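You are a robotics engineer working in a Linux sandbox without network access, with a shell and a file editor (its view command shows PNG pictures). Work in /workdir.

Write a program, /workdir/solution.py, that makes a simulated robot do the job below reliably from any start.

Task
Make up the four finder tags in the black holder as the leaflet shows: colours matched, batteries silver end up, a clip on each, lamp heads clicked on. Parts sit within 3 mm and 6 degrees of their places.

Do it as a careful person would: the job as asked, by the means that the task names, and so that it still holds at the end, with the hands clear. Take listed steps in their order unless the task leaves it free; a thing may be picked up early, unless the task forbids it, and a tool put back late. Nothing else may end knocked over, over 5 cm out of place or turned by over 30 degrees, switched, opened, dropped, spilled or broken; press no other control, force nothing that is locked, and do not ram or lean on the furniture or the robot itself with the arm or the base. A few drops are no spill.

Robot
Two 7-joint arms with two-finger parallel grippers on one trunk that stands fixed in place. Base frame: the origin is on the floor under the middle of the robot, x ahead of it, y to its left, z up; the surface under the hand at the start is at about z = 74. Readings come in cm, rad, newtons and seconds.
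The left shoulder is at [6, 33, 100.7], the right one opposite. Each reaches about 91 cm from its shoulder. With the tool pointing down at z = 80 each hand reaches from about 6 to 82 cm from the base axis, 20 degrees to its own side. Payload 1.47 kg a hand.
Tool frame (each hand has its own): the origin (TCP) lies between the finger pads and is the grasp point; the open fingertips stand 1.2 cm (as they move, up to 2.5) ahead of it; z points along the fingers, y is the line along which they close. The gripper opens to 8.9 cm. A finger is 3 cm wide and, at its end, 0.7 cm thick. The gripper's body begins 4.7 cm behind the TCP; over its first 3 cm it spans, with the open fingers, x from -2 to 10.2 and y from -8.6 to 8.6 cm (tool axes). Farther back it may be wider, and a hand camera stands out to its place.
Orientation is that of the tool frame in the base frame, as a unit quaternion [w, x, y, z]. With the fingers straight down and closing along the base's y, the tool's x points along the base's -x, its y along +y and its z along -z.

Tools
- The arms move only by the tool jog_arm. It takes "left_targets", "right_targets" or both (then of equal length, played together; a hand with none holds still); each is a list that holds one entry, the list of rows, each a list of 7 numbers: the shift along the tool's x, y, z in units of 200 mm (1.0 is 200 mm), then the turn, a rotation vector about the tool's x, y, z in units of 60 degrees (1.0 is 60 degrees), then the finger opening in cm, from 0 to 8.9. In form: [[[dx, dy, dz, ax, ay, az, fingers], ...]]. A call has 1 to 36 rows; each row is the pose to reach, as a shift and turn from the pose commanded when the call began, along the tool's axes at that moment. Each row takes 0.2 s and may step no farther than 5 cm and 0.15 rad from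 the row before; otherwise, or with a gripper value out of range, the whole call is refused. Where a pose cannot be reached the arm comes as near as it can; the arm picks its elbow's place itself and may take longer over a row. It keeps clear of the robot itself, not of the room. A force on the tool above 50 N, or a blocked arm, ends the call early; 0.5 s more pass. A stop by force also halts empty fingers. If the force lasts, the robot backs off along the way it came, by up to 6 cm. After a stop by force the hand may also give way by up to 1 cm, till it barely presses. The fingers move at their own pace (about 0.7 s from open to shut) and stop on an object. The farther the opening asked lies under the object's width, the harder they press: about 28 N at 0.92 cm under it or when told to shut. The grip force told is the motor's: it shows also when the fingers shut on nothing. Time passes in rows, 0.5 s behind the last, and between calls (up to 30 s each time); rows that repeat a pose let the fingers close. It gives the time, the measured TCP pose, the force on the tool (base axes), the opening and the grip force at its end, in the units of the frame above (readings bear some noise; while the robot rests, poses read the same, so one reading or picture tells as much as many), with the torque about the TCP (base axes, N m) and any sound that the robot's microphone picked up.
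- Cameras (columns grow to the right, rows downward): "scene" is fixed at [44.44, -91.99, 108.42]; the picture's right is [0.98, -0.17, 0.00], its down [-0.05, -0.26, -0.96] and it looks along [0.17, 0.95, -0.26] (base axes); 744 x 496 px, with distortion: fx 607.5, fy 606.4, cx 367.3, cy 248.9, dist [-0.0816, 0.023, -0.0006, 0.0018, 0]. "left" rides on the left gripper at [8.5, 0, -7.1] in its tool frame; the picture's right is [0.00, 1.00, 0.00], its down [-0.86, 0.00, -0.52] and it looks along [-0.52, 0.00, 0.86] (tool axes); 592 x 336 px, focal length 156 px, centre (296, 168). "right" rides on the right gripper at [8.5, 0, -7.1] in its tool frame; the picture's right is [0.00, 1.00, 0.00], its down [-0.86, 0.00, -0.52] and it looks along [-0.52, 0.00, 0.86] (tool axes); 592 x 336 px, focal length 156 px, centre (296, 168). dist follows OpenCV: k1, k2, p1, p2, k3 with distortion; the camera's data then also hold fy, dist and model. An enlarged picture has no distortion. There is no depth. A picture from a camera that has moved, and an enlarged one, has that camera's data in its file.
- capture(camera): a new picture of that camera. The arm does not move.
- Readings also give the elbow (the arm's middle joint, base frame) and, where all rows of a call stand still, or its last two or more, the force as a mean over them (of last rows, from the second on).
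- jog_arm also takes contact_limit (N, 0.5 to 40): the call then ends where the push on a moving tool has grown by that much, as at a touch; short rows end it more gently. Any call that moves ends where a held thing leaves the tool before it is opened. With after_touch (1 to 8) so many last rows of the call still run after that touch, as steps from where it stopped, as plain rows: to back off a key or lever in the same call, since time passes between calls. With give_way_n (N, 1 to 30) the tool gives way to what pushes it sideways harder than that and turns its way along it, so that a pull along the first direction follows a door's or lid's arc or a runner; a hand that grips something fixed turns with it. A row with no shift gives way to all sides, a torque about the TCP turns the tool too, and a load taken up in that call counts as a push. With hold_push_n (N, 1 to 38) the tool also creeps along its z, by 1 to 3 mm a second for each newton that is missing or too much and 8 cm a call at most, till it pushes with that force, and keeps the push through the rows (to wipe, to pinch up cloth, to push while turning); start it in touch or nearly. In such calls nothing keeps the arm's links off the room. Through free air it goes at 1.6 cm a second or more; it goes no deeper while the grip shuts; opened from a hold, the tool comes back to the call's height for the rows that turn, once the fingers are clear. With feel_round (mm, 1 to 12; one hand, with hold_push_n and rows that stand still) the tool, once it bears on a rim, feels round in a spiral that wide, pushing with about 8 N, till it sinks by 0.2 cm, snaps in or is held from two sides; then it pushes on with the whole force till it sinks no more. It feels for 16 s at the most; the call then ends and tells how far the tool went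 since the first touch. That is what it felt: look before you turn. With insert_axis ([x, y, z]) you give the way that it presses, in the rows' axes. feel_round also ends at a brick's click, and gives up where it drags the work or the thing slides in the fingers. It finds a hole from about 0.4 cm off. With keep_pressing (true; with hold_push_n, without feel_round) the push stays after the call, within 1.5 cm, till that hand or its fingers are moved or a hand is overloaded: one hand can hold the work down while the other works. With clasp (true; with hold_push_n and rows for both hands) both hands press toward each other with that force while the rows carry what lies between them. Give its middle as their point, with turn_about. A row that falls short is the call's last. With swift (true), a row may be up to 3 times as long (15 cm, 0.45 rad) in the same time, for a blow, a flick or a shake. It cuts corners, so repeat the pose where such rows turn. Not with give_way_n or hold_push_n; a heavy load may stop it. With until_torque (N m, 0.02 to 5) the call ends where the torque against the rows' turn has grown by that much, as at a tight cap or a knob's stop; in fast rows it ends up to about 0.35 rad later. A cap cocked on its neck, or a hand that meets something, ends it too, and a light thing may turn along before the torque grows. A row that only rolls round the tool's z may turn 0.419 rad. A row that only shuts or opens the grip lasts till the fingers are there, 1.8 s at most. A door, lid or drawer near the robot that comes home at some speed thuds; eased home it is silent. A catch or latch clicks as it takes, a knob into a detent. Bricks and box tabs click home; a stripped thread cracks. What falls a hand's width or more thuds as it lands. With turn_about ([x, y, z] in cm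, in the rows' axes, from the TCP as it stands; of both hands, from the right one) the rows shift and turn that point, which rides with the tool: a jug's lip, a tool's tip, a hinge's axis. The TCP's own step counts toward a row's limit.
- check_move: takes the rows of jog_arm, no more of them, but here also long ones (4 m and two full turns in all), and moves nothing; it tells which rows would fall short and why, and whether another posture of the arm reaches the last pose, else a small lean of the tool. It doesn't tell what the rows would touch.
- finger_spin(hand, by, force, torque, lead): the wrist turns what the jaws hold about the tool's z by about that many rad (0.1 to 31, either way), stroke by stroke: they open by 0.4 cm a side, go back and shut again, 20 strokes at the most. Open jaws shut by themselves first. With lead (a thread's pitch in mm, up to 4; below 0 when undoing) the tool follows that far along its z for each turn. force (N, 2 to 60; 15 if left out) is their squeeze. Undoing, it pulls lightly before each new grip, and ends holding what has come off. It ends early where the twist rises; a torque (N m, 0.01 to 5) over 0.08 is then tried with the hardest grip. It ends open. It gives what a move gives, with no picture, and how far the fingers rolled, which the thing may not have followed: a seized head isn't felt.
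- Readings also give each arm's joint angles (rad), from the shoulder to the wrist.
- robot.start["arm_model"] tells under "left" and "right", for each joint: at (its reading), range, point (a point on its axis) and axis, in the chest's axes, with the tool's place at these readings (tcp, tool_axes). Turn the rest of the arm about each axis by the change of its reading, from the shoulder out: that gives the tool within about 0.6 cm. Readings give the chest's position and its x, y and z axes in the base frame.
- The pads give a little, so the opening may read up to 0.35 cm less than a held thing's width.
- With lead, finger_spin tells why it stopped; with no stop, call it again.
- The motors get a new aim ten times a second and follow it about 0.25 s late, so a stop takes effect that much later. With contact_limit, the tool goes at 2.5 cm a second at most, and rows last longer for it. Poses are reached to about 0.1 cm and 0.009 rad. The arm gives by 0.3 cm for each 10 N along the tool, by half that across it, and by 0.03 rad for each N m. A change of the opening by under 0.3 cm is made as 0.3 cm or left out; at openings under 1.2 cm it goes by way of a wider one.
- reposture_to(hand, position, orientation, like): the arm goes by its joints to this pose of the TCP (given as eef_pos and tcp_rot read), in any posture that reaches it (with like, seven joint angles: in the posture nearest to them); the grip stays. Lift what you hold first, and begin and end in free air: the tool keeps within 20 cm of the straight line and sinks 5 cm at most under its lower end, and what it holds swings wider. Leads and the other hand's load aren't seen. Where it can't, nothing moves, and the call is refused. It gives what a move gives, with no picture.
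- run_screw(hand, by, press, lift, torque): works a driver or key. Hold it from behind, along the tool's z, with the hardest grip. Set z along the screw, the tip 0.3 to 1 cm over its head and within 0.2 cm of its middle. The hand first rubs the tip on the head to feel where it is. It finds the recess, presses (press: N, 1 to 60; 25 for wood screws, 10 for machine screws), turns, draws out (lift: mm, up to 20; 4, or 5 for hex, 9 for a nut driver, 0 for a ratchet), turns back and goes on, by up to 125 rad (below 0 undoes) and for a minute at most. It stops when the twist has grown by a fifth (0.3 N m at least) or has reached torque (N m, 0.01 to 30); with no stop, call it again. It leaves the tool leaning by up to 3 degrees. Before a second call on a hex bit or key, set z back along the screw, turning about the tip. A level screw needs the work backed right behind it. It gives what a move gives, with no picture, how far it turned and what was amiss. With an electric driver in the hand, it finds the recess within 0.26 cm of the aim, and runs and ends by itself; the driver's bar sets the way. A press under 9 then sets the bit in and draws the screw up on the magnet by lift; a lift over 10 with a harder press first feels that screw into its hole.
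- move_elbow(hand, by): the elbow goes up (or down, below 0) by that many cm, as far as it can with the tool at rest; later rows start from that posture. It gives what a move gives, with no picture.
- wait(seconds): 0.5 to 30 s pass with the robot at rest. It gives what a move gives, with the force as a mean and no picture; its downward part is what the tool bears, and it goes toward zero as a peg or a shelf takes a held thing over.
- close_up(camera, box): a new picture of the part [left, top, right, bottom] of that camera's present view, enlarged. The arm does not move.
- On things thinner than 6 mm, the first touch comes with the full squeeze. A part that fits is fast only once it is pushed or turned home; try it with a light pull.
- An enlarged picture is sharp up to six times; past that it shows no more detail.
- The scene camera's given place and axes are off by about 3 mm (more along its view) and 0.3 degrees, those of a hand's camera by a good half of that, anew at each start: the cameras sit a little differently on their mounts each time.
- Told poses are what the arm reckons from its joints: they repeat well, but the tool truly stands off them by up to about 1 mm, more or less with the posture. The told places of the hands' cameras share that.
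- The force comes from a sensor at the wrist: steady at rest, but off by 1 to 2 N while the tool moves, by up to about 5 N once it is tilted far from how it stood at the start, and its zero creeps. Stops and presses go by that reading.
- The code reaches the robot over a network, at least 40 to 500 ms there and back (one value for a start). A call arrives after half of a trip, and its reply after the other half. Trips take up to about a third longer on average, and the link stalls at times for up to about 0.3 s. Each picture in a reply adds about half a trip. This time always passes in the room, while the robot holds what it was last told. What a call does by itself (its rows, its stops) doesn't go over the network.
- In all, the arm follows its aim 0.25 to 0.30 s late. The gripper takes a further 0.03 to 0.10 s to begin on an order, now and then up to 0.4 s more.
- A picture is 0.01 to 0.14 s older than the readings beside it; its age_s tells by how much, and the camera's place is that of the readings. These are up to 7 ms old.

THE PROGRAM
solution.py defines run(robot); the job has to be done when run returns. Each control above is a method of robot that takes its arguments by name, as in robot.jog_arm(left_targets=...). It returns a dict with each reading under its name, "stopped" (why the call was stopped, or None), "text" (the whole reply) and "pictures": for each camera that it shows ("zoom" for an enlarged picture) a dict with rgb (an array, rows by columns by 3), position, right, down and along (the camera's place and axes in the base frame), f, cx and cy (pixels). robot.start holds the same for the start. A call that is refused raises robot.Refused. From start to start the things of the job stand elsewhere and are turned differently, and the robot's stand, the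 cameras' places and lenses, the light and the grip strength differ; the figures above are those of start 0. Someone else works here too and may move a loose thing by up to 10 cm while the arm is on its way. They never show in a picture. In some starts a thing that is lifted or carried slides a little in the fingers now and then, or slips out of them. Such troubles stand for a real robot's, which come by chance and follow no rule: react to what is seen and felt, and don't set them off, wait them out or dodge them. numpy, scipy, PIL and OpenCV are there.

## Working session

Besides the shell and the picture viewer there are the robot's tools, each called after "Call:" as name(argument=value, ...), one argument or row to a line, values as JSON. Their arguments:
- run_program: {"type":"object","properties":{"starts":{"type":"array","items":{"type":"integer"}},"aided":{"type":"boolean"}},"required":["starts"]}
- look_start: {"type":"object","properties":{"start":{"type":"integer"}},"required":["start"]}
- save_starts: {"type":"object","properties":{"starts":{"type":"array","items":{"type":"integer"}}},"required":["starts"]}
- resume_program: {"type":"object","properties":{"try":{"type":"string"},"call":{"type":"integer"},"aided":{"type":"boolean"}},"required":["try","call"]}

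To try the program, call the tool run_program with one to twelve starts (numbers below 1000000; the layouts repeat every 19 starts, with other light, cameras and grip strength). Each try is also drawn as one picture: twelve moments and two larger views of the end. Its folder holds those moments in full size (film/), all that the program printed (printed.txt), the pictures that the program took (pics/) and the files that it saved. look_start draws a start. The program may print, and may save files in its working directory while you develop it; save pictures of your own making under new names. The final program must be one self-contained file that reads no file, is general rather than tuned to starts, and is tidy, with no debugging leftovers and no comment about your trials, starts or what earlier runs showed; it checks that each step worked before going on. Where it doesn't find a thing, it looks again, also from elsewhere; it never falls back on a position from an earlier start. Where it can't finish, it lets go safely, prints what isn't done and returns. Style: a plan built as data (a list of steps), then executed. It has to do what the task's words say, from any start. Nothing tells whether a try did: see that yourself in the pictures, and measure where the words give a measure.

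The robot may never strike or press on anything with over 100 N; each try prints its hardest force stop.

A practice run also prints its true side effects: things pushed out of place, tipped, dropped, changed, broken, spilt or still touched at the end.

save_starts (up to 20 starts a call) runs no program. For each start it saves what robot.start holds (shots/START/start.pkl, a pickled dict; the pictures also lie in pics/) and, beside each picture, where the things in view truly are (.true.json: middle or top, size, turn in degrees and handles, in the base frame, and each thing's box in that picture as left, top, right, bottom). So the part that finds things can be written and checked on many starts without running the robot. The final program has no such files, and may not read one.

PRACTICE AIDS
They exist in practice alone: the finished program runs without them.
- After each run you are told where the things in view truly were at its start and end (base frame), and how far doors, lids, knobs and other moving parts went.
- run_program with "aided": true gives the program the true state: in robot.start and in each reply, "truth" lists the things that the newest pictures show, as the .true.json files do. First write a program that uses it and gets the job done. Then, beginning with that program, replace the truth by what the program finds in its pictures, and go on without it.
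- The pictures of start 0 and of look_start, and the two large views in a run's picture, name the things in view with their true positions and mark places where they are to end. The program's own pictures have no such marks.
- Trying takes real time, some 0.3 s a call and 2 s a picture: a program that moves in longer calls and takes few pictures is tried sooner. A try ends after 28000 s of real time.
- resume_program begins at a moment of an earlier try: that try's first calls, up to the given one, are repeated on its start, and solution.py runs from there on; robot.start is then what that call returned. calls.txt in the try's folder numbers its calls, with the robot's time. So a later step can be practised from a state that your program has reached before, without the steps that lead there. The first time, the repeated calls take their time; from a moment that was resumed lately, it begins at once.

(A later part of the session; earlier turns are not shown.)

View /workdir/runs/027_start70/film.png

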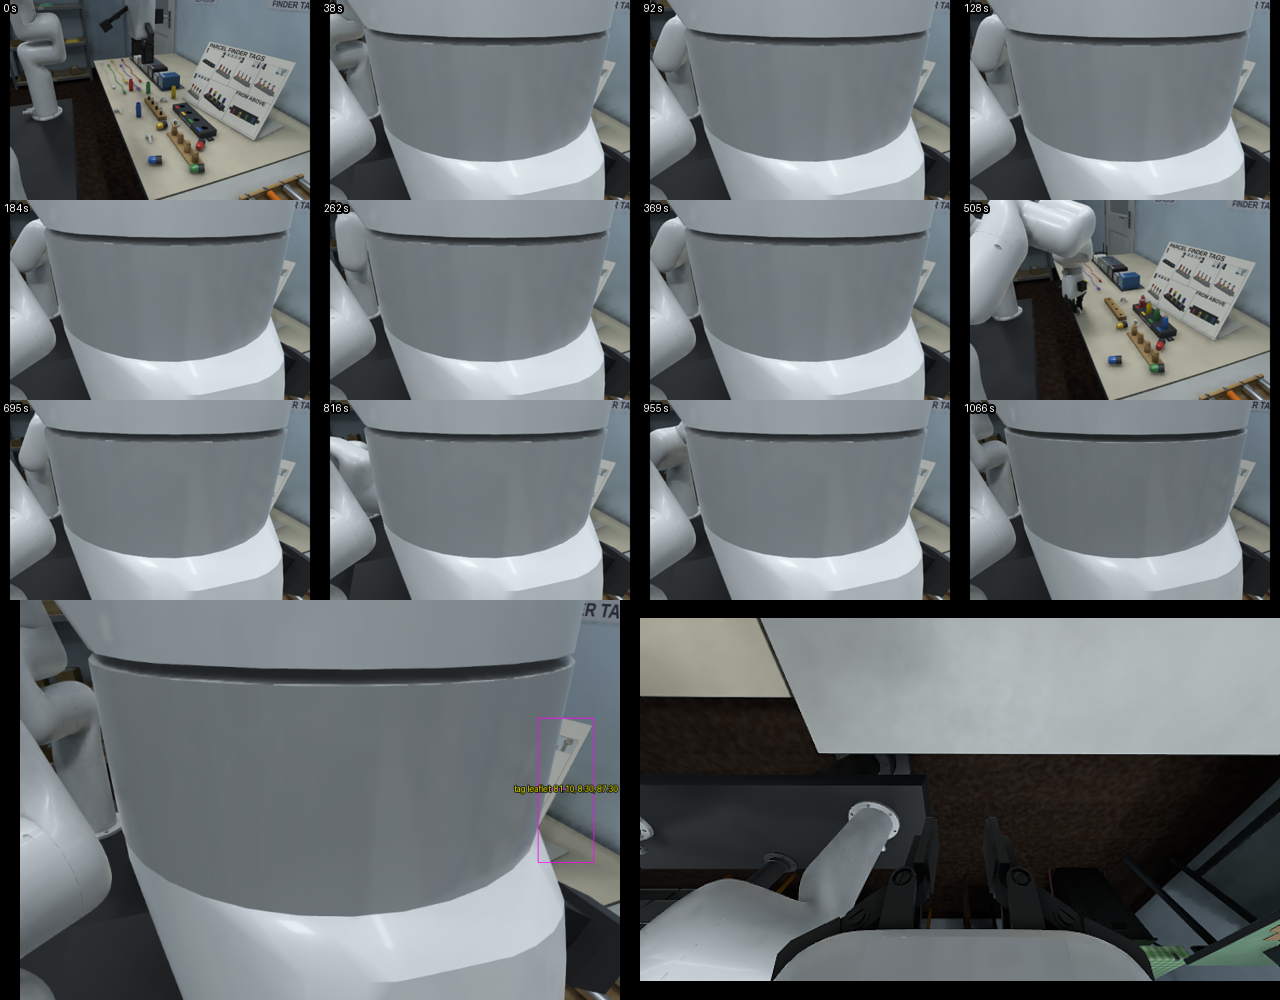

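```bash
cd /workdir && ls runs/027_start70 | tail -8; ls runs/027_start70/pics | tail -8; tail -15 runs/027_start70/log.txt | cut -c1-220; cat runs/027_start70/printed.txt | tail
```

```text
v188.pkl
v189.pkl
v190.pkl
v191.pkl
v192.pkl
v193.pkl
v194.pkl
v195.pkl
597_zoom.json
597_zoom.png
599_zoom.json
599_zoom.png
601_zoom.json
601_zoom.png
604_zoom.json
604_zoom.png
verify clip 0.705 [-0.120 -0.026 0.014] 0.950
verify yellow lamp head 0.678 [0.002 -0.005 -0.038] 
   #547 jog l 3  t 1057.900 [49.82, 2.82, 84.82] w 0.000 g 17.800 F [-1.6, 0.7, -0.1] q [0.5, 0.21, 0.15, 2.28, -1.37, 0.41, 1.87]  
   view 194 f 548
  tail 0 22.768 22.768
verify clip 0.824 [-0.079 -0.015 0.092] -1.272
verify green lamp head 0.722 [0.097 -0.015 -0.137] 
   #549 jog l 3  t 1060.700 [49.79, -3.32, 84.87] w 0.000 g 17.900 F [-1.6, 0.6, 0.0] q [0.57, 0.32, 0.21, 2.13, -1.27, 0.52, 1.85]  
   view 195 f 555
  tail 0 21.693 21.693
verify clip 0.838 [-0.043 -0.095 0.071] -1.086
verify blue lamp head 0.704 [0.135 -0.098 -0.164] 
   #551 jog l 4  t 1063.400 [49.86, -3.29, 92.92] w 0.000 g 17.500 F [-1.7, 0.7, -0.4] q [0.53, 0.16, 0.27, 2.13, -1.0, 0.59, 1.57]  
   #552 jog l 5  t 1065.600 [42.64, 6.07, 99.14] w 0.000 g 17.500 F [-1.5, 0.4, -0.4] q [0.53, -0.33, 0.21, 2.47, -0.55, 0.63, 1.13]  
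real seconds 1468.930 cpu 181.365
All four tags are made up.
```

```bash
cd /workdir && cat src/a_head.py src/b_geometry.py src/c_things.py
```

```text
"""Make up the four finder tags in the black holder: barrel, battery, clip and lamp head.

Lengths are in cm, angles in rad, forces in N.  A pose is a 4 x 4 matrix.
"""
import contextlib
import functools
import itertools
from collections import namedtuple

import cv2
import numpy as np
from scipy.spatial.transform import Rotation


# ---------------------------------------------------------------- poses

EX, EY, EZ = np.eye(3)
DEG = np.pi / 180


def unit(v):
    v = np.asarray(v, float)
    return v / np.maximum(np.linalg.norm(v, axis=-1, keepdims=True), 1e-12)


def turn(vector):
    """Rotation matrix of a rotation vector."""
    return cv2.Rodrigues(np.asarray(vector, float).reshape(3, 1))[0]


def turn_vector(matrix):
    return Rotation.from_matrix(matrix).as_rotvec()


def angle_between(a, b):
    return float(np.arccos(np.clip(unit(a) @ unit(b), -1, 1)))


def pose(position=(0, 0, 0), rotation=None):
    t = np.eye(4)
    t[:3, 3] = position
    if rotation is not None:
        t[:3, :3] = rotation
    return t


def inverse(t):
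    return pose(-t[:3, :3].T @ t[:3, 3], t[:3, :3].T)


def apply(t, points):
    return np.asarray(points, float) @ t[:3, :3].T + t[:3, 3]


def shifted(t, shift):
    return pose(t[:3, 3] + shift, t[:3, :3])


def turned_about(t, point, vector):
    r = turn(vector)
    return pose(point + r @ (t[:3, 3] - point), r @ t[:3, :3])


def frame(z, x=EX):
    """Rotation whose z axis is z and whose x axis is as near to x as can be."""
    z = unit(z)
    y = np.cross(z, x)
    y = unit(y if np.linalg.norm(y) > 1e-6 else np.cross(z, np.roll(x, 1)))
    return np.column_stack([np.cross(y, z), y, z])


def heading(angle):
    return np.array([np.cos(angle), np.sin(angle), 0.0])


def gap(a, b):
    """Distance and angle between two poses."""
    cosine = (np.trace(a[:3, :3].T @ b[:3, :3]) - 1) / 2
    return float(np.linalg.norm(a[:3, 3] - b[:3, 3])), float(np.arccos(np.clip(cosine, -1, 1)))


def between(a, b, share):
    step = turn_vector(a[:3, :3].T @ b[:3, :3])
    return pose(a[:3, 3] + share * (b[:3, 3] - a[:3, 3]), a[:3, :3] @ turn(share * step))


# ---------------------------------------------------------------- solids

def line_samples(a, b, spacing):
    count = max(2, int(np.linalg.norm(b - a) / spacing + 0.37))
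    return a + np.outer((np.arange(count) + 0.5) / count, b - a), np.tile(unit(b - a), (count, 1))


def circle_samples(centre, radius, spacing):
    count = max(12, int(2 * np.pi * radius / spacing + 0.37))
    angles = (np.arange(count) + 0.5) * 2 * np.pi / count
    outward = np.column_stack([np.cos(angles), np.sin(angles), np.zeros(count)])
    return centre + radius * outward, np.cross(EZ, outward)


def joined(pieces):
    return tuple(np.concatenate(column) for column in zip(*pieces))


class Lathe:
    """A solid of revolution about z.  The profile runs anticlockwise in (radius, z).

    rims names the corners that show as circles, walls the stretches that show as outlines.
    """

    def __init__(self, profile, rims=(), walls=(), at=(0, 0, 0)):
        self.at = np.array(at, float)
        self.a = np.array(profile, float)
        self.b = np.roll(self.a, -1, axis=0)
        self.rims, self.walls = rims, walls

    def edges(self, eye, spacing):
        pieces = [circle_samples(self.at + self.a[i, 1] * EZ, self.a[i, 0], spacing) for i in self.rims]
        eye = eye - self.at
        for i in self.walls:
            (r0, z0), (r1, z1) = self.a[i], self.b[i]
            cosine = (r0 + (r1 - r0) / (z1 - z0) * (eye[2] - z0)) / max(np.hypot(*eye[:2]), 1e-6)
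            if abs(cosine) < 1:
                for side in (-1, 1):
                    out = heading(np.arctan2(eye[1], eye[0]) + side * np.arccos(cosine))
                    ends = [self.at + (r + 0.002) * out + z * EZ for r, z in (self.a[i], self.b[i])]
                    pieces.append(line_samples(*ends, spacing))
        return pieces

    def hit(self, eye, rays):
        """How far along each ray the solid is first met."""
        o = eye - self.at
        (r0, z0), (r1, z1) = self.a.T, self.b.T
        flat = np.abs(z1 - z0) < 1e-6
        dx, dy, dz = (rays[:, k:k + 1] for k in range(3))
        with np.errstate(all="ignore"):
            t = (z0[flat] - o[2]) / dz
            r = np.hypot(o[0] + t * dx, o[1] + t * dy)
            found = [np.where(((r - r0[flat]) * (r - r1[flat]) < 0) & (t > 0), t, np.inf)]
            r0, z0, r1, z1 = r0[~flat], z0[~flat], r1[~flat], z1[~flat]
            slope = (r1 - r0) / (z1 - z0)
            at_eye = r0 + slope * (o[2] - z0)
            qa = dx ** 2 + dy ** 2 - (slope * dz) ** 2
            qb = o[0] * dx + o[1] * dy - at_eye * slope * dz
            root = np.sqrt(qb ** 2 - qa * (o[0] ** 2 + o[1] ** 2 - at_eye ** 2))
            for t in ((-qb - root) / qa, (-qb + root) / qa):
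                z = o[2] + t * dz
                found.append(np.where(((z - z0) * (z - z1) < 0) & (t > 0), t, np.inf))
        return np.hstack(found).min(axis=1)

    def corners(self):
        return np.vstack([circle_samples(self.at + z * EZ, r, 0.5)[0] for r, z in self.a])

    def surface(self, spacing):
        rings = []
        for a, b in zip(self.a, self.b):
            if a[0] or b[0]:
                for share in np.linspace(0, 1, int(np.linalg.norm(b - a) / spacing) + 1, endpoint=False):
                    r, z = a + share * (b - a)
                    rings.append(circle_samples(self.at + z * EZ, r, spacing)[0])
        return np.vstack(rings)


class Block:
    """A box between two corners.  It shows its edges unless plain."""

    def __init__(self, low, high, plain=False):
        self.low, self.high = np.minimum(low, high).astype(float), np.maximum(low, high).astype(float)
        self.plain = plain

    def corners(self):
        return np.array(list(itertools.product(*zip(self.low, self.high))))

    def edges(self, eye, spacing):
        c = self.corners()
        pairs = [(i, i | bit) for i in range(8) for bit in (1, 2, 4) if not i & bit]
        return [] if self.plain else [line_samples(c[i], c[j], spacing) for i, j in pairs]

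    def hit(self, eye, rays):
        with np.errstate(all="ignore"):
            t0, t1 = (self.low - eye) / rays, (self.high - eye) / rays
        near, far = np.minimum(t0, t1).max(axis=1), np.maximum(t0, t1).min(axis=1)
        return np.where((near < far) & (near > 0), near, np.inf)

    def surface(self, spacing):
        axes = [np.linspace(a, b, int((b - a) / spacing) + 2) for a, b in zip(self.low, self.high)]
        grid = np.stack(np.meshgrid(*axes), axis=-1).reshape(-1, 3)
        return grid[np.any((grid == self.low) | (grid == self.high), axis=1)]


class Shape:
    """Solids, and marks on them: circles (centre, radius) and lines (from, to).

    probes are (paint, points) inside the shape, margins (paint, points) just outside it.
    """

    def __init__(self, solids, circles=(), lines=(), probes=(), margins=(), spacing=0.15):
        self.solids, self.probes, self.margins, self.spacing = solids, probes, margins, spacing
        self.marks = [circle_samples(np.array(c, float), r, spacing) for c, r in circles]
        self.marks += [line_samples(np.array(a, float), np.array(b, float), spacing) for a, b in lines]

    def points(self):
        return np.vstack([solid.surface(0.2) for solid in self.solids])

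    def middle(self):
        return (self.points.min(axis=0) + self.points.max(axis=0)) / 2

    def radius(self):
        return np.linalg.norm(self.points - self.middle, axis=1).max()

    def hit(self, eye, rays):
        return np.min([solid.hit(eye, rays) for solid in self.solids], axis=0)

    def edges(self, eye):
        """Points and directions of the edges that the eye sees, in the shape's frame."""
        pieces = [piece for solid in self.solids for piece in solid.edges(eye, self.spacing)]
        slack = np.concatenate([np.full(len(p), 0.04) for p, _ in pieces]
                               + [np.full(len(p), 0.4) for p, _ in self.marks])
        points, directions = joined(pieces + self.marks)
        distance = np.linalg.norm(points - eye, axis=1)
        seen = self.hit(eye, (points - eye) / distance[:, None]) > distance - slack
        return points[seen], directions[seen]


# ---------------------------------------------------------------- the things of the job

START_LEVEL = 74.0
COLOURS = ("red", "yellow", "green", "blue")
HOLE_PLACES = dict(zip(COLOURS, (9.3, 3.1, -3.1, -9.3)))
ROW_PLACES = (7.8, 2.6, -2.6, -7.8)
HOLDER_TOP, HOLE_FLOOR = 2.58, 0.6
RACK_TOP, RACK_FLOOR = 1.83, 0.5
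BARREL_SHOULDER, BARREL_TOP, BARREL_FLOOR = 5.0, 6.4, 2.8
BATTERY_TOP = 4.4
RING_HEIGHT = 0.71
HEAD_TOP = 4.25


def rings(radius, heights, count):
    return np.array([radius * heading(2 * np.pi * (k + 0.5 * i) / count) + z * EZ
                     for i, z in enumerate(heights) for k in range(count)])


def lattice(xs, ys, zs):
    return np.array(list(itertools.product(xs, ys, zs)), float)


def outline(corners):
    return list(zip(corners, corners[1:] + corners[:1]))


HOLDER = Shape(
    [Block((-3.39, -12.14, 0), (3.39, 12.14, HOLDER_TOP))]
    + [Block((-1.2, side * 12.14, 0), (1.2, side * 14.41, 0.25)) for side in (-1, 1)],
    circles=[((0, y, HOLDER_TOP), 1.29) for y in HOLE_PLACES.values()],
    lines=[line for y in HOLE_PLACES.values() for line in outline(
        [(x, y + dy, HOLDER_TOP + 0.02) for x, dy in ((-3.108, -1.4), (-2.005, -1.4), (-2.005, 1.4), (-3.108, 1.4))])],
    probes=[(colour, lattice([-2.55], y + np.linspace(-1, 1, 5), [HOLDER_TOP])) for colour, y in HOLE_PLACES.items()]
    + [("dark", lattice([-1, 2.8], np.linspace(-11.5, 11.5, 8), [HOLDER_TOP]))],
    spacing=0.3)

RACK = Shape(
    [Block((-1.774, -9.78, 0), (1.774, 9.78, RACK_TOP))],
    circles=[((0, y, RACK_TOP), 0.694) for y in ROW_PLACES],
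    probes=[("wood", lattice([-1.3, 1.3], np.linspace(-9.4, 9.4, 12), [RACK_TOP])),
            ("dark", lattice([0], ROW_PLACES, [RACK_TOP, RACK_TOP + 0.5]))],
    margins=[("wood", lattice([-2.6, 2.6], np.linspace(-9, 9, 5), [RACK_TOP])),
             ("wood", lattice([-1, 0, 1], [-10.6, 10.6], [RACK_TOP]))],
    spacing=0.3)

PEG_BOARD = Shape(
    [Block((-2.18, -9.78, 0), (2.18, 9.78, 0.55))]
    + [Lathe([(0, 0.55), (1.025, 0.55), (1.025, 3.5), (0.82, 3.5), (0.82, 4.1), (0.65, 4.3), (0, 4.3)],
             rims=(2, 5), walls=(1, 3), at=(0, y, 0)) for y in ROW_PLACES],
    probes=[("wood", lattice([-1.7, 1.7], np.linspace(-9.4, 9.4, 12), [0.55])),
            ("wood", lattice([0], ROW_PLACES, [2.0, 3.0, 4.0]))],
    margins=[("wood", lattice([-3.0, 3.0], np.linspace(-9, 9, 5), [0.55])),
             ("wood", lattice([-1, 0, 1], [-10.6, 10.6], [0.55]))],
    spacing=0.3)

BARREL = Shape(
    [Lathe([(0, 0), (1.0, 0), (1.09, 0.1), (1.09, BARREL_SHOULDER), (0.89, BARREL_SHOULDER), (0.89, 6.3),
            (0.82, BARREL_TOP), (0.645, BARREL_TOP), (0.56, 6.2), (0.56, BARREL_FLOOR), (0, BARREL_FLOOR)],
           rims=(2, 3, 6, 7), walls=(2, 4))],
    probes=[("own", rings(0.75, np.linspace(0.3, 4.7, 7), 5)), ("own", rings(0.72, [5.4, 6.1], 5))],
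    margins=[("own", rings(1.8, [0.3, 5.0], 8)), ("own", lattice([0], [0], [-0.9, 7.5]))])

BATTERY = Shape(
    [Lathe([(0, 0), (0.5, 0), (0.5, 2.92), (0.5, 4.25), (0.18, 4.25), (0.18, BATTERY_TOP), (0, BATTERY_TOP)],
           rims=(1, 2, 3), walls=(1, 2))],
    probes=[("dark", rings(0.25, np.linspace(0.3, 2.6, 6), 3)), ("silver", rings(0.25, [3.3, 3.75, 3.95, 4.15], 3))],
    margins=[("dark", rings(1.2, [0.5, 2.2], 6)), ("dark", lattice([0], [0], [-0.7, 5.0]))],
    spacing=0.1)

RING_PROFILE = [(0.93, 0), (1.3, 0), (1.3, RING_HEIGHT), (0.93, RING_HEIGHT)]
TAIL = Block((1.33, -0.485, RING_HEIGHT - 3.09), (1.58, 0.485, RING_HEIGHT))
TAIL_ALONE = Shape([Lathe(RING_PROFILE), TAIL], spacing=0.12)
CLIP = Shape(
    [Lathe(RING_PROFILE, rims=(0, 1, 2, 3), walls=(1,)), TAIL],
    probes=[("grey", rings(1.11, [0.2, 0.55], 12)),
            ("grey", lattice([1.45], [-0.25, 0.25], np.linspace(-2.2, 0.4, 8)))],
    margins=[("grey", rings(2.1, [0.35], 10)), ("grey", lattice([1.45], [-1.2, 1.2], [-2.0, -1.2]))],
    spacing=0.12)

HEAD = Shape(
    [Lathe([(0, 1.0), (0.986, 1.0), (0.986, 0), (1.276, 0), (1.276, 1.8), (1.218, 1.8), (1.218, 3.39),
            (0.946, 4.0), (0.45, HEAD_TOP), (0, HEAD_TOP)], rims=(2, 3, 4, 7), walls=(3, 5, 6))],
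    probes=[("dark", rings(0.95, [0.25, 0.85, 1.45], 6)), ("own", rings(0.85, [2.2, 2.9, 3.6], 6))],
    margins=[("own", rings(2.0, [2.9], 8)), ("own", lattice([0], [0], [5.0])), ("dark", rings(2.0, [0.8], 8))])

ROUND = (BARREL, BATTERY, HEAD)
TAG_ROOM = Shape([Block((-1.6, -1.35, 0), (1.35, 1.35, HOLE_FLOOR + BARREL_FLOOR + BATTERY_TOP))])


def resting(shape, down):
    """The pose of a shape that lies on a level top at z = 0 with this direction of its own down."""
    rotation = frame(-unit(down)).T
    lowest = (shape.points @ rotation.T)[:, 2].min()
    return pose(np.r_[-(rotation @ shape.middle)[:2], -lowest], rotation)


def headings(shape, rest, step):
    """A resting pose, turned to every heading that looks different."""
    if shape in ROUND and abs(rest[2, 2]) > 0.999:
        return [rest]
    return [pose(rotation=turn(EZ * angle)) @ rest for angle in np.arange(0, 2 * np.pi, step)]


RESTS = {
    BARREL: [resting(BARREL, down) for down in (-EZ, -EX, EZ)],
    BATTERY: [resting(BATTERY, down) for down in (-EZ, -EX, EZ)],
    HEAD: [resting(HEAD, down) for down in ((-1, 0, 0.03), -EZ)],
    CLIP: [resting(CLIP, down)
           for down in ((-0.674, 0, -0.738), -EZ, (0.574, 0.819, 0), (0.574, -0.819, 0), EX, EZ)]}


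class Thing:
    """Something on the table; at is its pose, or None while its place is not known.

    tag is the colour of the tag that a part is fitted to; sure says that it was looked at closely there.
    """

    def __init__(self, name, shape, colour=None, at=None):
        self.name, self.shape, self.colour, self.at = name, shape, colour, at
        self.last_seen = self.seen_from = self.tag = None
        self.sure = self.doubted = self.clicked = False
        self.asides = self.mends = 0

    def paint(self, name):
        return self.colour if name == "own" else name

    @property
    def middle(self):
        return apply(self.at, self.shape.middle)

    @property
    def points(self):
        return apply(self.at, self.shape.points)


# ---------------------------------------------------------------- the hand

WIDEST = 8.9
PAD_HALF_WIDTH, PAD_LENGTH = 1.5, 3.8
MOUNT = pose((8.5, 0, -7.1), np.column_stack([(0, 1, 0), (-0.8563, 0, -0.5165), (-0.5165, 0, 0.8563)]))


def tip_reach(opening):
    """How far ahead of the TCP the fingertips stand: they swing forward as they close."""
    return np.sqrt(5.5 ** 2 - (3.5465 - (8.89 - opening) / 2) ** 2) - 3.004


@functools.lru_cache(maxsize=None)
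def hand_shape(opening):
    tip, inner = tip_reach(opening), opening / 2
    knuckle = min(5.2 + 0.52 * opening, 8.6)
    finger = [(1.6, inner, inner + 0.72, 0, 4.2), (0.8, inner, inner + 1.4, 1.05, 4.2),
              (1.6, inner, inner + 1.9, 3.6, 6.0), (1.9, inner, inner + 3.6, 5.2, 7.5), (1.9, 0, knuckle, 6.4, 11.0)]
    solids = [Block((-x, side * y0, tip - near), (x, side * y1, tip - far), plain=True)
              for x, y0, y1, near, far in finger for side in (-1, 1)]
    body = [((-2.3, -5.3, -4.4), (2.3, 5.3, -8)), ((-3.8, -5.3, -8), (3.8, 5.3, -15)),
            ((-5.4, -1.9, -7.8), (-3, 1.9, -12.2)), ((-4.2, -4.2, -15), (4.2, 4.2, -22)),
            ((-6, -12, -22), (12, 12, -29)), ((7.0, -1.5, -6.2), (10.6, 1.5, -9.8)), ((3.5, -1.0, -8.3), (8, 1.0, -12.5))]
    solids += [Block(low, high, plain=True) for low, high in body]
    return Shape(solids)


@functools.lru_cache(maxsize=None)
def hand_points(opening):
    """Points on the hand and wrist; they lie closest on the fingertips."""
    solids = hand_shape(opening).solids
    spacings = [0.3 if solid.high[2] > 0 else 0.8 if solid.high[2] > -15 else 1.8 for solid in solids]
    return np.vstack([solid.surface(spacing) for solid, spacing in zip(solids, spacings)]).astype(np.float32)


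def finger_marks(opening):
    """The crisp edges of the fingertips, by which a hand's camera is calibrated."""
    tip, inner = tip_reach(opening), opening / 2
    lines = [((-1.1, inner, tip - 0.132), (1.1, inner, tip - 0.132)),
             ((-1.478, inner, tip - 0.5), (-1.478, inner, tip - 1.3)),
             ((1.552, inner + 0.7, tip - 0.35), (1.552, inner + 0.7, tip - 1.0)),
             ((1.4, inner + 0.3, tip - 0.035), (1.4, inner + 0.6, tip - 0.035))]
    return Shape([Block((-2.3, -5.3, -4.4), (2.3, 5.3, -8), plain=True)], spacing=0.06,
                 lines=[np.multiply(line, (1, side, 1)) for line in lines for side in (-1, 1)])
```

```bash
cd /workdir && python - <<'E'
from PIL import Image
fs=['597','599','601','604']
ims=[Image.open(f'runs/027_start70/pics/{f}_zoom.png').convert('RGB') for f in fs]
w,h=ims[0].size
print(w,h)
s=Image.new('RGB',(2*w,2*h))
for i,m in enumerate(ims): s.paste(m.resize((w,h)),((i%2)*w,(i//2)*h))
s.thumbnail((1200,1200)); s.save('tmp/show.png')
E
```

```text
592 336
```

View /workdir/tmp/show.png

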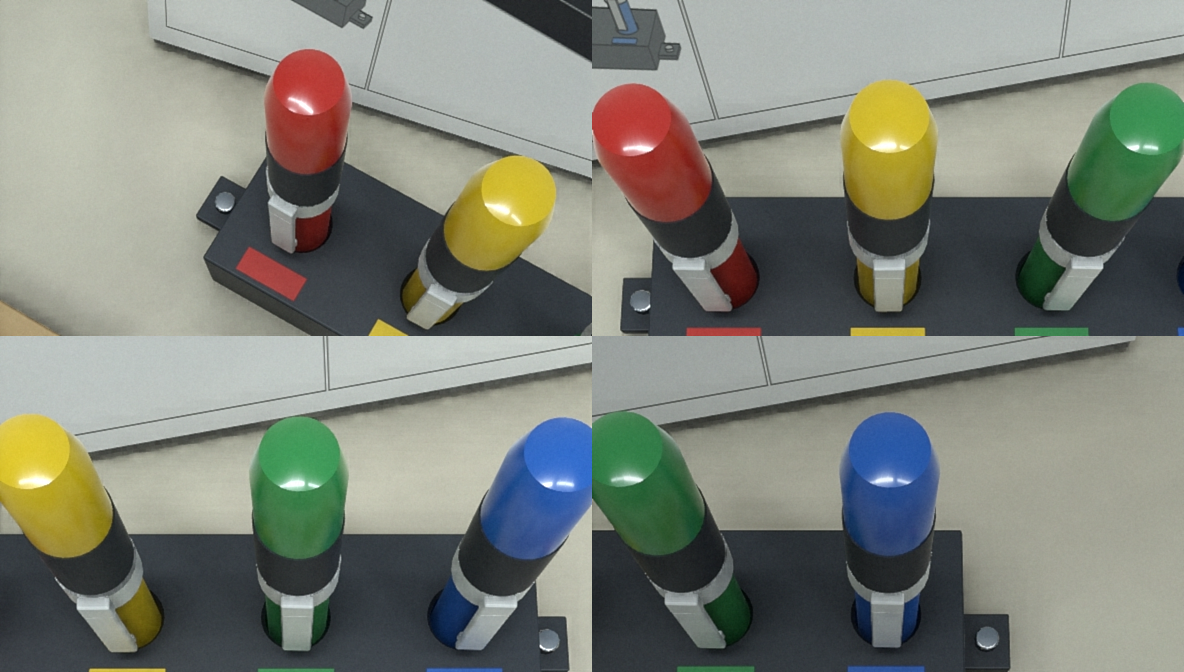

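```bash
cd /workdir && cat src/d_vision.py
```

```text
# ---------------------------------------------------------------- pictures

PAINTS = ("table", "grey", "dark", "wood") + COLOURS
HUES = {"wood": (0.14, -0.15), "red": (0.82, 0.05), "yellow": (0.11, -0.9), "green": (-0.62, -0.33),
        "blue": (-0.4, 0.6)}
LOOKALIKES = {"grey": {"dark": 0.5}, "dark": {"grey": 0.3}, "silver": {"grey": 1, "dark": 0.6, "table": -0.2}}
USUAL_TINT = np.array([0.03, -0.11])
Fit = namedtuple("Fit", "at support count")


def log_colours(rgb, blur):
    """Red over green, blue over green and brightness, all as logarithms."""
    logs = np.log(cv2.GaussianBlur(rgb.astype(np.float32), (0, 0), blur) + 8)
    return logs[..., 0] - logs[..., 1], logs[..., 2] - logs[..., 1], logs.mean(axis=2)


def paint_values(paint, other):
    """What each paint in a picture says for this one, allowing for shade, sheen and mirroring."""
    values = {"table": -1, paint: 1, **LOOKALIKES.get(paint, {})}
    return np.array([values.get(name, other) for name in PAINTS], np.float32)


def disc(radius, cell):
    return cv2.getStructuringElement(cv2.MORPH_ELLIPSE, (2 * int(round(radius / cell)) + 1,) * 2)


def in_the_way(eye, middle, radius, things):
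    """The things that may hide something from an eye."""
    distance = np.linalg.norm(middle - eye)
    line = (middle - eye) / distance
    offsets = [thing.middle - eye for thing in things]
    return [thing for thing, offset in zip(things, offsets)
            if np.linalg.norm(offset - np.clip(offset @ line, 0, distance) * line) < radius + thing.shape.radius]


def unhidden(eye, points, things):
    distance = np.linalg.norm(points - eye, axis=1)
    rays = (points - eye) / distance[:, None]
    seen = np.ones(len(points), bool)
    for thing in things:
        seen &= thing.shape.hit(apply(inverse(thing.at), eye), rays @ thing.at[:3, :3]) > distance - 0.15
    return seen


class View:
    """A picture from a hand's camera, with the poses of the camera and the tool."""

    def __init__(self, picture, mount, opening, tint):
        axes = np.column_stack([picture[name] for name in ("right", "down", "along")])
        self.tool = pose(picture["position"], Rotation.from_matrix(axes).as_matrix()) @ inverse(MOUNT)
        self.camera = self.tool @ mount
        self.eye = self.camera[:3, 3]
        self.rgb, self.focal = picture["rgb"], picture["f"]
        self.centre = np.array([picture["cx"], picture["cy"]]) - 0.5
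        self.size = np.array(self.rgb.shape[1::-1])
        self.opening, self.tint = opening, tint
        self.hand = Thing("hand", hand_shape(round(opening, 1)), at=self.tool)
        self.layers = {}

    def project(self, points):
        local = (np.asarray(points) - self.eye) @ self.camera[:3, :3]
        depth = np.maximum(local[..., 2:], 0.3)
        return local[..., :2] / depth * self.focal + self.centre, depth[..., 0]

    def shows(self, pixels, border=3):
        return np.all((pixels > border) & (pixels < self.size - 1 - border), axis=-1)

    def scale(self, point):
        """Pixels to the cm at a point."""
        return self.focal / float(self.project(point)[1])

    def cover(self, thing, grow=0):
        """The pixels that a thing covers."""
        mask = np.zeros(self.rgb.shape[:2], np.uint8)
        for solid in thing.shape.solids:
            pixels, depth = self.project(apply(thing.at, solid.corners()))
            if depth.min() > 0.3:
                cv2.fillConvexPoly(mask, cv2.convexHull(np.round(pixels).astype(np.int32)), 1)
        return cv2.dilate(mask, np.ones((2 * grow + 1,) * 2, np.uint8)) > 0

    def blind(self):
        return self.cover(self.hand, grow=2)

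    def tint_at(self, points):
        """The commonest bright colour at these points of the table."""
        pixels = self.project(points)[0]
        x, y = pixels[self.shows(pixels)].astype(int).T
        red, blue, level = (layer[y, x] for layer in log_colours(self.rgb, 2.0))
        colours = np.column_stack([red, blue])[level > np.log(80)]
        tint = np.median(colours, axis=0) if len(colours) else USUAL_TINT
        for radius in (0.1, 0.06, 0.04):
            near = colours[np.linalg.norm(colours - tint, axis=1) < radius]
            tint = np.median(near, axis=0) if len(near) else tint
        return tint

    def paints(self):
        """The paint of each pixel, as an index into PAINTS."""
        red, blue, level = log_colours(self.rgb, 0.6 + self.focal / 700)
        red, blue = red - self.tint[0], blue - self.tint[1]
        bare = level[(np.hypot(red, blue) < 0.04) & (level > np.log(70))]
        shade = level - (np.percentile(bare, 70) if len(bare) > 2000 else np.log(150))
        paints = np.where(blue - 0.4 * red > 0.045, PAINTS.index("grey"), PAINTS.index("table"))
        paints[shade < np.where(paints == PAINTS.index("grey"), -0.55, -0.9)] = PAINTS.index("dark")
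        best = np.zeros_like(red)
        for name, hue in HUES.items():
            strength = np.hypot(*hue)
            along = (red * hue[0] + blue * hue[1]) / strength
            match = along / (np.hypot(red, blue) + 1e-6)
            found = (along > 0.5 * strength) & (match > 0.85) & (match > best)
            if name == "wood":
                found &= shade > -1.1
            paints[found], best[found] = PAINTS.index(name), match[found]
        return paints.astype(np.uint8)

    def evidence(self, paint, known=()):
        """For each pixel: 1 where it has this paint, -1 on the bare table, near 0 on other things."""
        image = paint_values(paint, -0.25)[self.paints]
        for thing in known:
            own = [paint_values(thing.paint(name), 0).argmax() for name, _ in thing.shape.probes]
            if np.any(paint_values(paint, 0)[own] > 0):
                grow = int(0.1 * min(self.scale(thing.middle), 100)) + 1
                image[self.cover(thing, grow) & np.isin(self.paints, own)] = -0.1
        image[self.blind] = 0
        return image

    def plan(self, image, corner, cell, counts):
        """An image laid onto a level grid that begins at a corner; rows run along y."""
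        lens = np.array([[self.focal, 0, self.centre[0]], [0, self.focal, self.centre[1]], [0, 0, 1]])
        matrix = lens @ self.camera[:3, :3].T @ np.column_stack([cell * EX, cell * EY, corner - self.eye])
        return cv2.warpPerspective(image, matrix, tuple(map(int, counts[:2])),
                                   flags=cv2.INTER_LINEAR | cv2.WARP_INVERSE_MAP)

    def layer(self, level):
        """Brightness and colour, blurred for edges of a given coarseness, and the grain of their slopes."""
        if level not in self.layers:
            r, g, b = cv2.split(cv2.GaussianBlur(self.rgb.astype(np.float32), (0, 0), 0.7 * 2 ** level))
            layer = np.dstack([(r + g + b) / 3, 1.2 * (r - g), 1.2 * (b - (r + g) / 2)])
            step = 2 ** level
            grain = np.median(np.linalg.norm(layer[::4, step:] - layer[::4, :-step], axis=2))
            self.layers[level] = layer, grain
        return self.layers[level]

    def edges_near(self, pixels, normals, doubt):
        """Offsets along the normals at which edges lie, and how clear each one is (0 to 1)."""
        level = int(np.clip(np.log2(doubt / 2.5), 0, 2))
        layer, grain = self.layer(level)
        step = 0.5 * 2 ** level
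        count = int(2.5 * doubt / step) + 5
        offsets = np.arange(-count, count + 1) * step
        profile = 0
        for aside in (-3, 0, 3):
            spots = pixels[:, None] + offsets[:, None] * normals[:, None] \
                + aside * step * (normals[:, ::-1] * (1, -1))[:, None]
            profile = profile + cv2.remap(layer, spots.astype(np.float32), None, cv2.INTER_CUBIC,
                                          borderMode=cv2.BORDER_REPLICATE) / 3
        slope = np.linalg.norm(profile[:, 2:] - profile[:, :-2], axis=2)
        a, b, c = slope[:, :-2], slope[:, 1:-1], slope[:, 2:]
        clear = np.clip((b - 1.5 * grain) / (3 * grain + 4), 0, 1) * ((b > a) & (b >= c))
        return offsets[2:-2] + np.clip(0.5 * (a - c) / np.minimum(a - 2 * b + c, -1e-6), -1, 1) * step, clear


# ---------------------------------------------------------------- fitting a shape to edges

def edge_equations(view, shape, at, base, pivot, hiders, doubt):
    """How the shape's edges move in a picture with its pose, and where edges lie near them."""
    placed = base @ at
    points, directions = shape.edges(apply(inverse(placed), view.eye))
    points, directions = apply(placed, points), directions @ placed[:3, :3].T
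    pixels, depth = view.project(points)
    seen = view.shows(pixels) & unhidden(view.eye, points, hiders)
    if seen.sum() < 4:
        return None
    points, directions, pixels, depth = points[seen], directions[seen], pixels[seen], depth[seen]
    along = view.project(points + 0.01 * directions)[0] - pixels
    normals = unit(along[:, ::-1] * (1, -1))
    outward = np.sum(normals * (pixels - view.centre), axis=1) / view.focal
    slope = np.column_stack([normals, -outward]) * (view.focal / depth)[:, None]
    pull = slope @ view.camera[:3, :3].T @ base[:3, :3]
    jacobian = np.hstack([pull, np.cross(apply(inverse(base), points) - pivot, pull)])
    share = np.minimum(np.linalg.norm(along, axis=1) * 100 * shape.spacing / 4, 1)
    return (jacobian, slope[:, :2], share) + view.edges_near(pixels, normals, doubt)


def fit(shapes, views, start, spread, reach, others, held=False, pivot=None):
    """Move a shape (one for each view) from start till its edges lie on those in the pictures.

    The pose is in the tool's frame if held.  spread is how far it is expected to be off start,
    along and about that frame's axes; reach is how far edges are looked for at first.
    The hand and the others may hide it; with others None nothing does.
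    """
    bases = [view.tool if held else np.eye(4) for view in views]
    middle = apply(start, shapes[0].middle)
    pivot = middle if pivot is None else pivot
    hiders = [[] if others is None else
              in_the_way(view.eye, apply(base, middle), shapes[0].radius + reach, others) + [view.hand]
              for view, base in zip(views, bases)]
    scales = [view.scale(apply(base, middle)) for view, base in zip(views, bases)]
    slack = 0.04 if len(views) > 1 and not held else 1e-4
    prior = 1 / np.r_[spread, np.full(2 * len(views), slack)] ** 2
    state, at, support, count = np.zeros(len(prior)), start, 0.0, 0.0
    rounds = int(np.log(max(reach * max(scales) / 1.2, 1)) / np.log(1.6)) + 3
    for k in range(rounds):
        blocks = []
        for i, view in enumerate(views):
            doubt = max(reach * scales[i] / 1.6 ** k, 1.2)
            found = edge_equations(view, shapes[i], at, bases[i], pivot + state[:3], hiders[i], doubt)
            if found:
                jacobian = np.zeros((len(found[0]), len(state)))
                jacobian[:, :6], jacobian[:, 6 + 2 * i:8 + 2 * i] = found[:2]
                blocks.append((jacobian, doubt) + found[2:])
        if not blocks:
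            return Fit(start, 0.0, 0.0)
        linear = np.r_[state[:6], np.zeros(len(state) - 6)]
        for _ in range(4):
            normal, right, support, count = np.diag(prior), -prior * linear, 0.0, 0.0
            for jacobian, doubt, share, offsets, clear in blocks:
                misses = offsets - (jacobian @ (state - linear))[:, None]
                votes = clear * np.exp(-0.5 * (misses / doubt) ** 2)
                best = np.arange(len(votes)), votes.argmax(axis=1)
                weight = share * votes[best] / (1 + (misses[best] / (0.6 * doubt)) ** 2) / doubt ** 2
                normal = normal + jacobian.T @ (jacobian * weight[:, None])
                right = right + jacobian.T @ (weight * offsets[best])
                support, count = support + share @ votes[best], count + share.sum()
            state = linear + np.linalg.solve(normal, right)
        at = shifted(turned_about(start, pivot, state[3:6]), state[:3])
    return Fit(at, support / count, count)


# ---------------------------------------------------------------- searching for a thing

ON_TABLE = (1, 1, 0.08, 0.02, 0.02, 0.5)
ANYHOW = (1, 1, 0.6, 0.4, 0.4, 0.5)
IN_FINGERS = (0.12, 0.05, 0.12, 0.03, 0.05, 0.04)
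SLID = (0.4, 0.05, 0.4, 0.06, 0.2, 0.06)
CLEAR_FIT, FAIR_FIT = 0.75, 0.55


def paint_volume(views, paint, known, corner, cell, counts, ground):
    """The mean evidence for a paint over the views, on a grid (z, y, x); only the table's top counts."""
    total, weight = np.zeros((2, *counts[::-1]), np.float32)
    for view in views:
        image = np.dstack([view.evidence(paint, known), ~view.blind]).astype(np.float32)
        for k in range(counts[2]):
            evidence, seen = cv2.split(view.plan(image, corner + k * cell * EZ, cell, counts))
            total[k] += evidence
            weight[k] += seen
    if ground:
        grid = corner[:2] + cell * np.dstack(np.meshgrid(np.arange(counts[0]), np.arange(counts[1])))
        total[:, ~ground.top[ground.cells(grid)]] = -0.25
    return total / np.maximum(weight, min(len(views), 1.4))


def candidates(thing, views, rests, low, high, cell, known, peaks=1, ground=None):
    """Poses at which the thing's paints fit best: rests, shifted by anything from low to high."""
    shape = thing.shape
    groups = [(thing.paint(name), points, False) for name, points in shape.probes] \
        + [(thing.paint(name), points, True) for name, points in shape.margins]
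    cells = [np.round(np.array([apply(rest, points) for rest in rests]) / cell).astype(int) for _, points, _ in groups]
    first = np.min([c.min(axis=(0, 1)) for c in cells], axis=0)
    last = np.max([c.max(axis=(0, 1)) for c in cells], axis=0)
    span = np.round((high - low) / cell).astype(int) + 1
    volumes = {paint: paint_volume(views, paint, known, low + first * cell, cell, span + last - first, ground)
               for paint in {group[0] for group in groups}}
    inner, outer = (sum(len(points) for _, points, flag in groups if flag == margin) for margin in (False, True))
    windows = [np.lib.stride_tricks.sliding_window_view(
        np.maximum(volumes[paint], 0) * (-0.7 / outer) if margin else volumes[paint] / inner, span[::-1])
        for paint, _, margin in groups]
    found = []
    for i, rest in enumerate(rests):
        scores = sum(window[tuple((c[i] - first).T[::-1])].sum(axis=0) for window, c in zip(windows, cells))
        for _ in range(peaks):
            z, y, x = np.unravel_index(scores.argmax(), scores.shape)
            if scores[z, y, x] < 0.05:
                break
            found.append((float(scores[z, y, x]), shifted(rest, low + cell * np.array([x, y, z]))))
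            clear = int(2.5 / cell)
            scores[:, max(y - clear, 0):y + clear, max(x - clear, 0):x + clear] = -1
    return sorted(found, key=lambda item: -item[0])


def agreement(thing, at, views, known):
    """How well the paints in the pictures fit the thing at a pose (up to 1), and at how many points.

    Pale parts mirror the table, so its paint speaks for them where the table itself can't show.
    """
    inside, outside = [], [0.0]
    itself = Thing(thing.name, thing.shape, at=at)
    for view in views:
        far = itself.middle + 25 * unit(itself.middle - view.eye)
        hiders = in_the_way(view.eye, far, thing.shape.radius + 3, known) + [view.hand]
        for groups, values in ((thing.shape.probes, inside), (thing.shape.margins, outside)):
            for name, points in groups:
                points = apply(at, points)
                pixels = view.project(points)[0]
                seen = view.shows(pixels) & unhidden(view.eye, points, hiders)
                x, y = np.round(pixels[seen]).astype(int).T
                paints, beyond = view.paints[y, x], points[seen] + 25 * unit(points[seen] - view.eye)
                said = paint_values(thing.paint(name), 0)[paints]
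                if values is outside:
                    said = said[unhidden(view.eye, beyond, [itself] + hiders)] == 1
                elif name in ("grey", "silver"):
                    said[(paints == PAINTS.index("table")) & ~unhidden(view.eye, beyond, hiders)] = 0.7
                values += list(said)
    return (np.sum(inside) / (len(inside) + 4) - 0.7 * np.mean(outside)), len(inside)


def shape_gap(shape, a, b):
    """Distance and angle between two poses of a shape, given its symmetry."""
    turned = angle_between(a[:3, 2], b[:3, 2]) if shape in ROUND else gap(a, b)[1]
    return np.linalg.norm(apply(a, shape.middle) - apply(b, shape.middle)), turned


def same_pose(shape, a, b, distance, angle):
    return bool(np.all(np.less(shape_gap(shape, a, b), (distance, angle))))


def judge(thing, views, start, spread, reach, known):
    """Fit a thing from start; returns the quality of the fit (0 to 1) and the pose."""
    found = fit([thing.shape] * len(views), views, start, spread, reach, known)
    paints = agreement(thing, found.at, views, known)[0]
    thing.last = (found.support, paints, found.count)  #dev
    return float(np.sqrt(found.support * found.count / (found.count + 3) * max(paints, 0))), found.at


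def best_fit(thing, views, starts, spread, reach, known):
    """The quality and the pose of the best of the fits from several starts."""
    return max((judge(thing, views, start, spread, reach, known) for start in starts), key=lambda item: item[0])


def find_tail(clip, views, at, known):
    """A clip's ring fits however it is turned, so its tail is sought all round the ring.

    Returns the quality and the pose of the fit, and whether the tail is plain to see.
    """
    sides = [np.eye(4)] if clip.tag else [np.eye(4), pose(RING_HEIGHT * EZ, turn(EX * np.pi))]
    starts = [at @ side @ pose(rotation=turn(EZ * angle * DEG)) for side in sides for angle in range(0, 360, 12)]
    fits = [fit([TAIL_ALONE] * len(views), views, start, (0.03,) * 3 + (0.06,) * 3, 0.15, known,
                pivot=apply(at, RING_HEIGHT / 2 * EZ)) for start in starts]
    evidence = np.array([found.count * (found.support - 0.45) for found in fits])
    best = evidence.argmax() if evidence.max() > max(evidence[0], 0) + 6 else 0
    note("  tail", best, evidence[0], evidence.max())  #dev
    quality, at = judge(clip, views, fits[best].at if best else at, (0.1,) * 3 + (0.03, 0.03, 0.2), 0.15, known)
    return quality, at, evidence[best] > 14


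def fit_closely(thing, view, spread, known):
    """A fit to a hair.  Rims that lie close together mislead a single fit, so it starts from all round."""
    steps = np.arange(-2, 3) * 0.11
    fits = [fit([thing.shape], [view], shifted(thing.at, shift), spread, 0.07, known)
            for shift in lattice(steps, steps, [0]) if np.linalg.norm(shift) < 0.3]
    return max(fits, key=lambda found: found.support - 0.25 * shape_gap(thing.shape, found.at, thing.at)[0])


def slides(shape, view, held, count=36):
    """The poses that a held part may have slid to between the pads, as far as blurred edges tell."""
    pivot, steps = apply(held, RING_HEIGHT / 2 * EZ if shape is CLIP else shape.middle), np.arange(-11, 12) * 0.1
    layer, grain = view.layer(2)
    slopes = np.stack(np.gradient(layer, axis=(1, 0)), axis=2) * 4
    poses, scores = [], []
    for spin, swing in itertools.product(np.arange(-30, 31, 15) if shape is CLIP else [0], range(-28, 29, 4)):
        at = turned_about(held @ pose(rotation=turn(EZ * spin * DEG)), pivot, EY * swing * DEG)
        placed = view.tool @ at
        points, directions = (column[::2] for column in shape.edges(apply(inverse(placed), view.eye)))
        points, directions = apply(placed, points), directions @ placed[:3, :3].T
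        along = view.project(points + 0.01 * directions)[0] - view.project(points)[0]
        share = np.linalg.norm(along, axis=1) * unhidden(view.eye, points, [view.hand])
        shifts = lattice(steps, [0], steps)
        pixels = view.project(points + (shifts @ view.tool[:3, :3].T)[:, None])[0]
        x, y = np.moveaxis(np.clip(pixels + 0.5, 0, view.size - 1).astype(int), 2, 0)
        across = np.einsum("spkc,pk->spc", slopes[y, x], unit(along[:, ::-1] * (1, -1)))
        clear = np.clip(np.linalg.norm(across, axis=2) / (3 * grain + 6), 0, 1)
        scores += list(clear @ share / (share.sum() + 1e-6) - 0.04 * np.linalg.norm(shifts, axis=1) - 0.001 * abs(swing))
        poses += [(at, shift) for shift in shifts]
    found = []
    for k in np.argsort(scores)[::-1][:1000]:
        at = shifted(*poses[k])
        if len(found) < count and not any(same_pose(shape, at, other, 0.25, 7 * DEG) for other in found):
            found.append(at)
    return found


def fit_held(shape, view, held, known, thorough):
    """Fit a part in the fingers; if thorough, also where it may have slid to."""
    def merit(found):
        return found.support - np.dot(shape_gap(shape, found.at, held), (0.05, 0.1))

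    best = fit([shape], [view], held, IN_FINGERS, 0.2, known, held=True)
    if thorough or best.support < 0.5:
        slid = max((fit([shape], [view], start, SLID, 0.2, known, held=True) for start in slides(shape, view, held)),
                   key=merit)
        best = slid if merit(slid) > best.support + 0.04 else best
    return best


def search(thing, views, rests, low, high, cell, spread, known, tries=6):
    """The quality and the pose of a thing's best fit in a region."""
    best, tried = (0.0, None), []
    for score, at in candidates(thing, views, rests, np.array(low), np.array(high), cell, known):
        if len(tried) == tries or score < 0.4 * best[0]:
            break
        if not any(same_pose(thing.shape, at, other, 1.0, 1.0 / thing.shape.radius) for other in tried):
            tried.append(at)
            result = judge(thing, views, at, spread, cell, known)
            if DEV.get("verbose"): note("     try", score, result[0], np.array(thing.last), result[1])  #dev
            best = max(best, result, key=lambda item: item[0])
    return best


def all_rests(shape, table, step):
    return [shifted(at, table * EZ) for rest in RESTS[shape] for at in headings(shape, rest, step)]


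def all_leanings(shape, table):
    """Poses in every orientation, with the lowest point on the table."""
    heights = np.linspace(-1, 1, 92)[1:-1]
    downs = [np.sqrt(1 - z * z) * heading(2.4 * k) + z * EZ for k, z in enumerate(heights)]
    if shape is not CLIP:
        downs = [(-np.sin(angle), 0, np.cos(angle)) for angle in np.arange(0, 181, 15) * DEG]
    return [shifted(at, table * EZ) for down in downs for at in headings(shape, resting(shape, down), 20 * DEG)]


def pin_down(thing, views, spot, table, known, radius=1.8):
    """The quality and pose of a part near a spot, however it lies."""
    low, high = np.r_[spot[:2] - radius, 0], np.r_[spot[:2] + radius, 0]
    views = [view for view in views if view.shows(view.project(np.r_[spot[:2], table + 1.5])[0], -10)]
    if not views:
        return 0.0, None
    best = search(thing, views, all_rests(thing.shape, table, 15 * DEG), low, high, 0.2, ON_TABLE, known, tries=4)
    if best[0] < CLEAR_FIT:
        quality, at = search(thing, views, all_leanings(thing.shape, table), low, high + 2.7 * EZ, 0.3, ANYHOW, known)
        best = max(best, (quality - 0.03, at), key=lambda item: item[0])
    return best


def spots_of(thing, views, low, high, level, ground, known):
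    """Places in a region where a part may lie on a level, the likeliest first."""
    spots = []
    for _, at in candidates(thing, views, all_rests(thing.shape, level, 30 * DEG),
                            np.r_[low[:2], 0], np.r_[high[:2], 0], 0.35, known, peaks=12, ground=ground):
        spot = apply(at, thing.shape.middle)
        if all(np.linalg.norm((spot - other)[:2]) > 2.2 for other in spots):
            spots.append(spot)
    return spots
```

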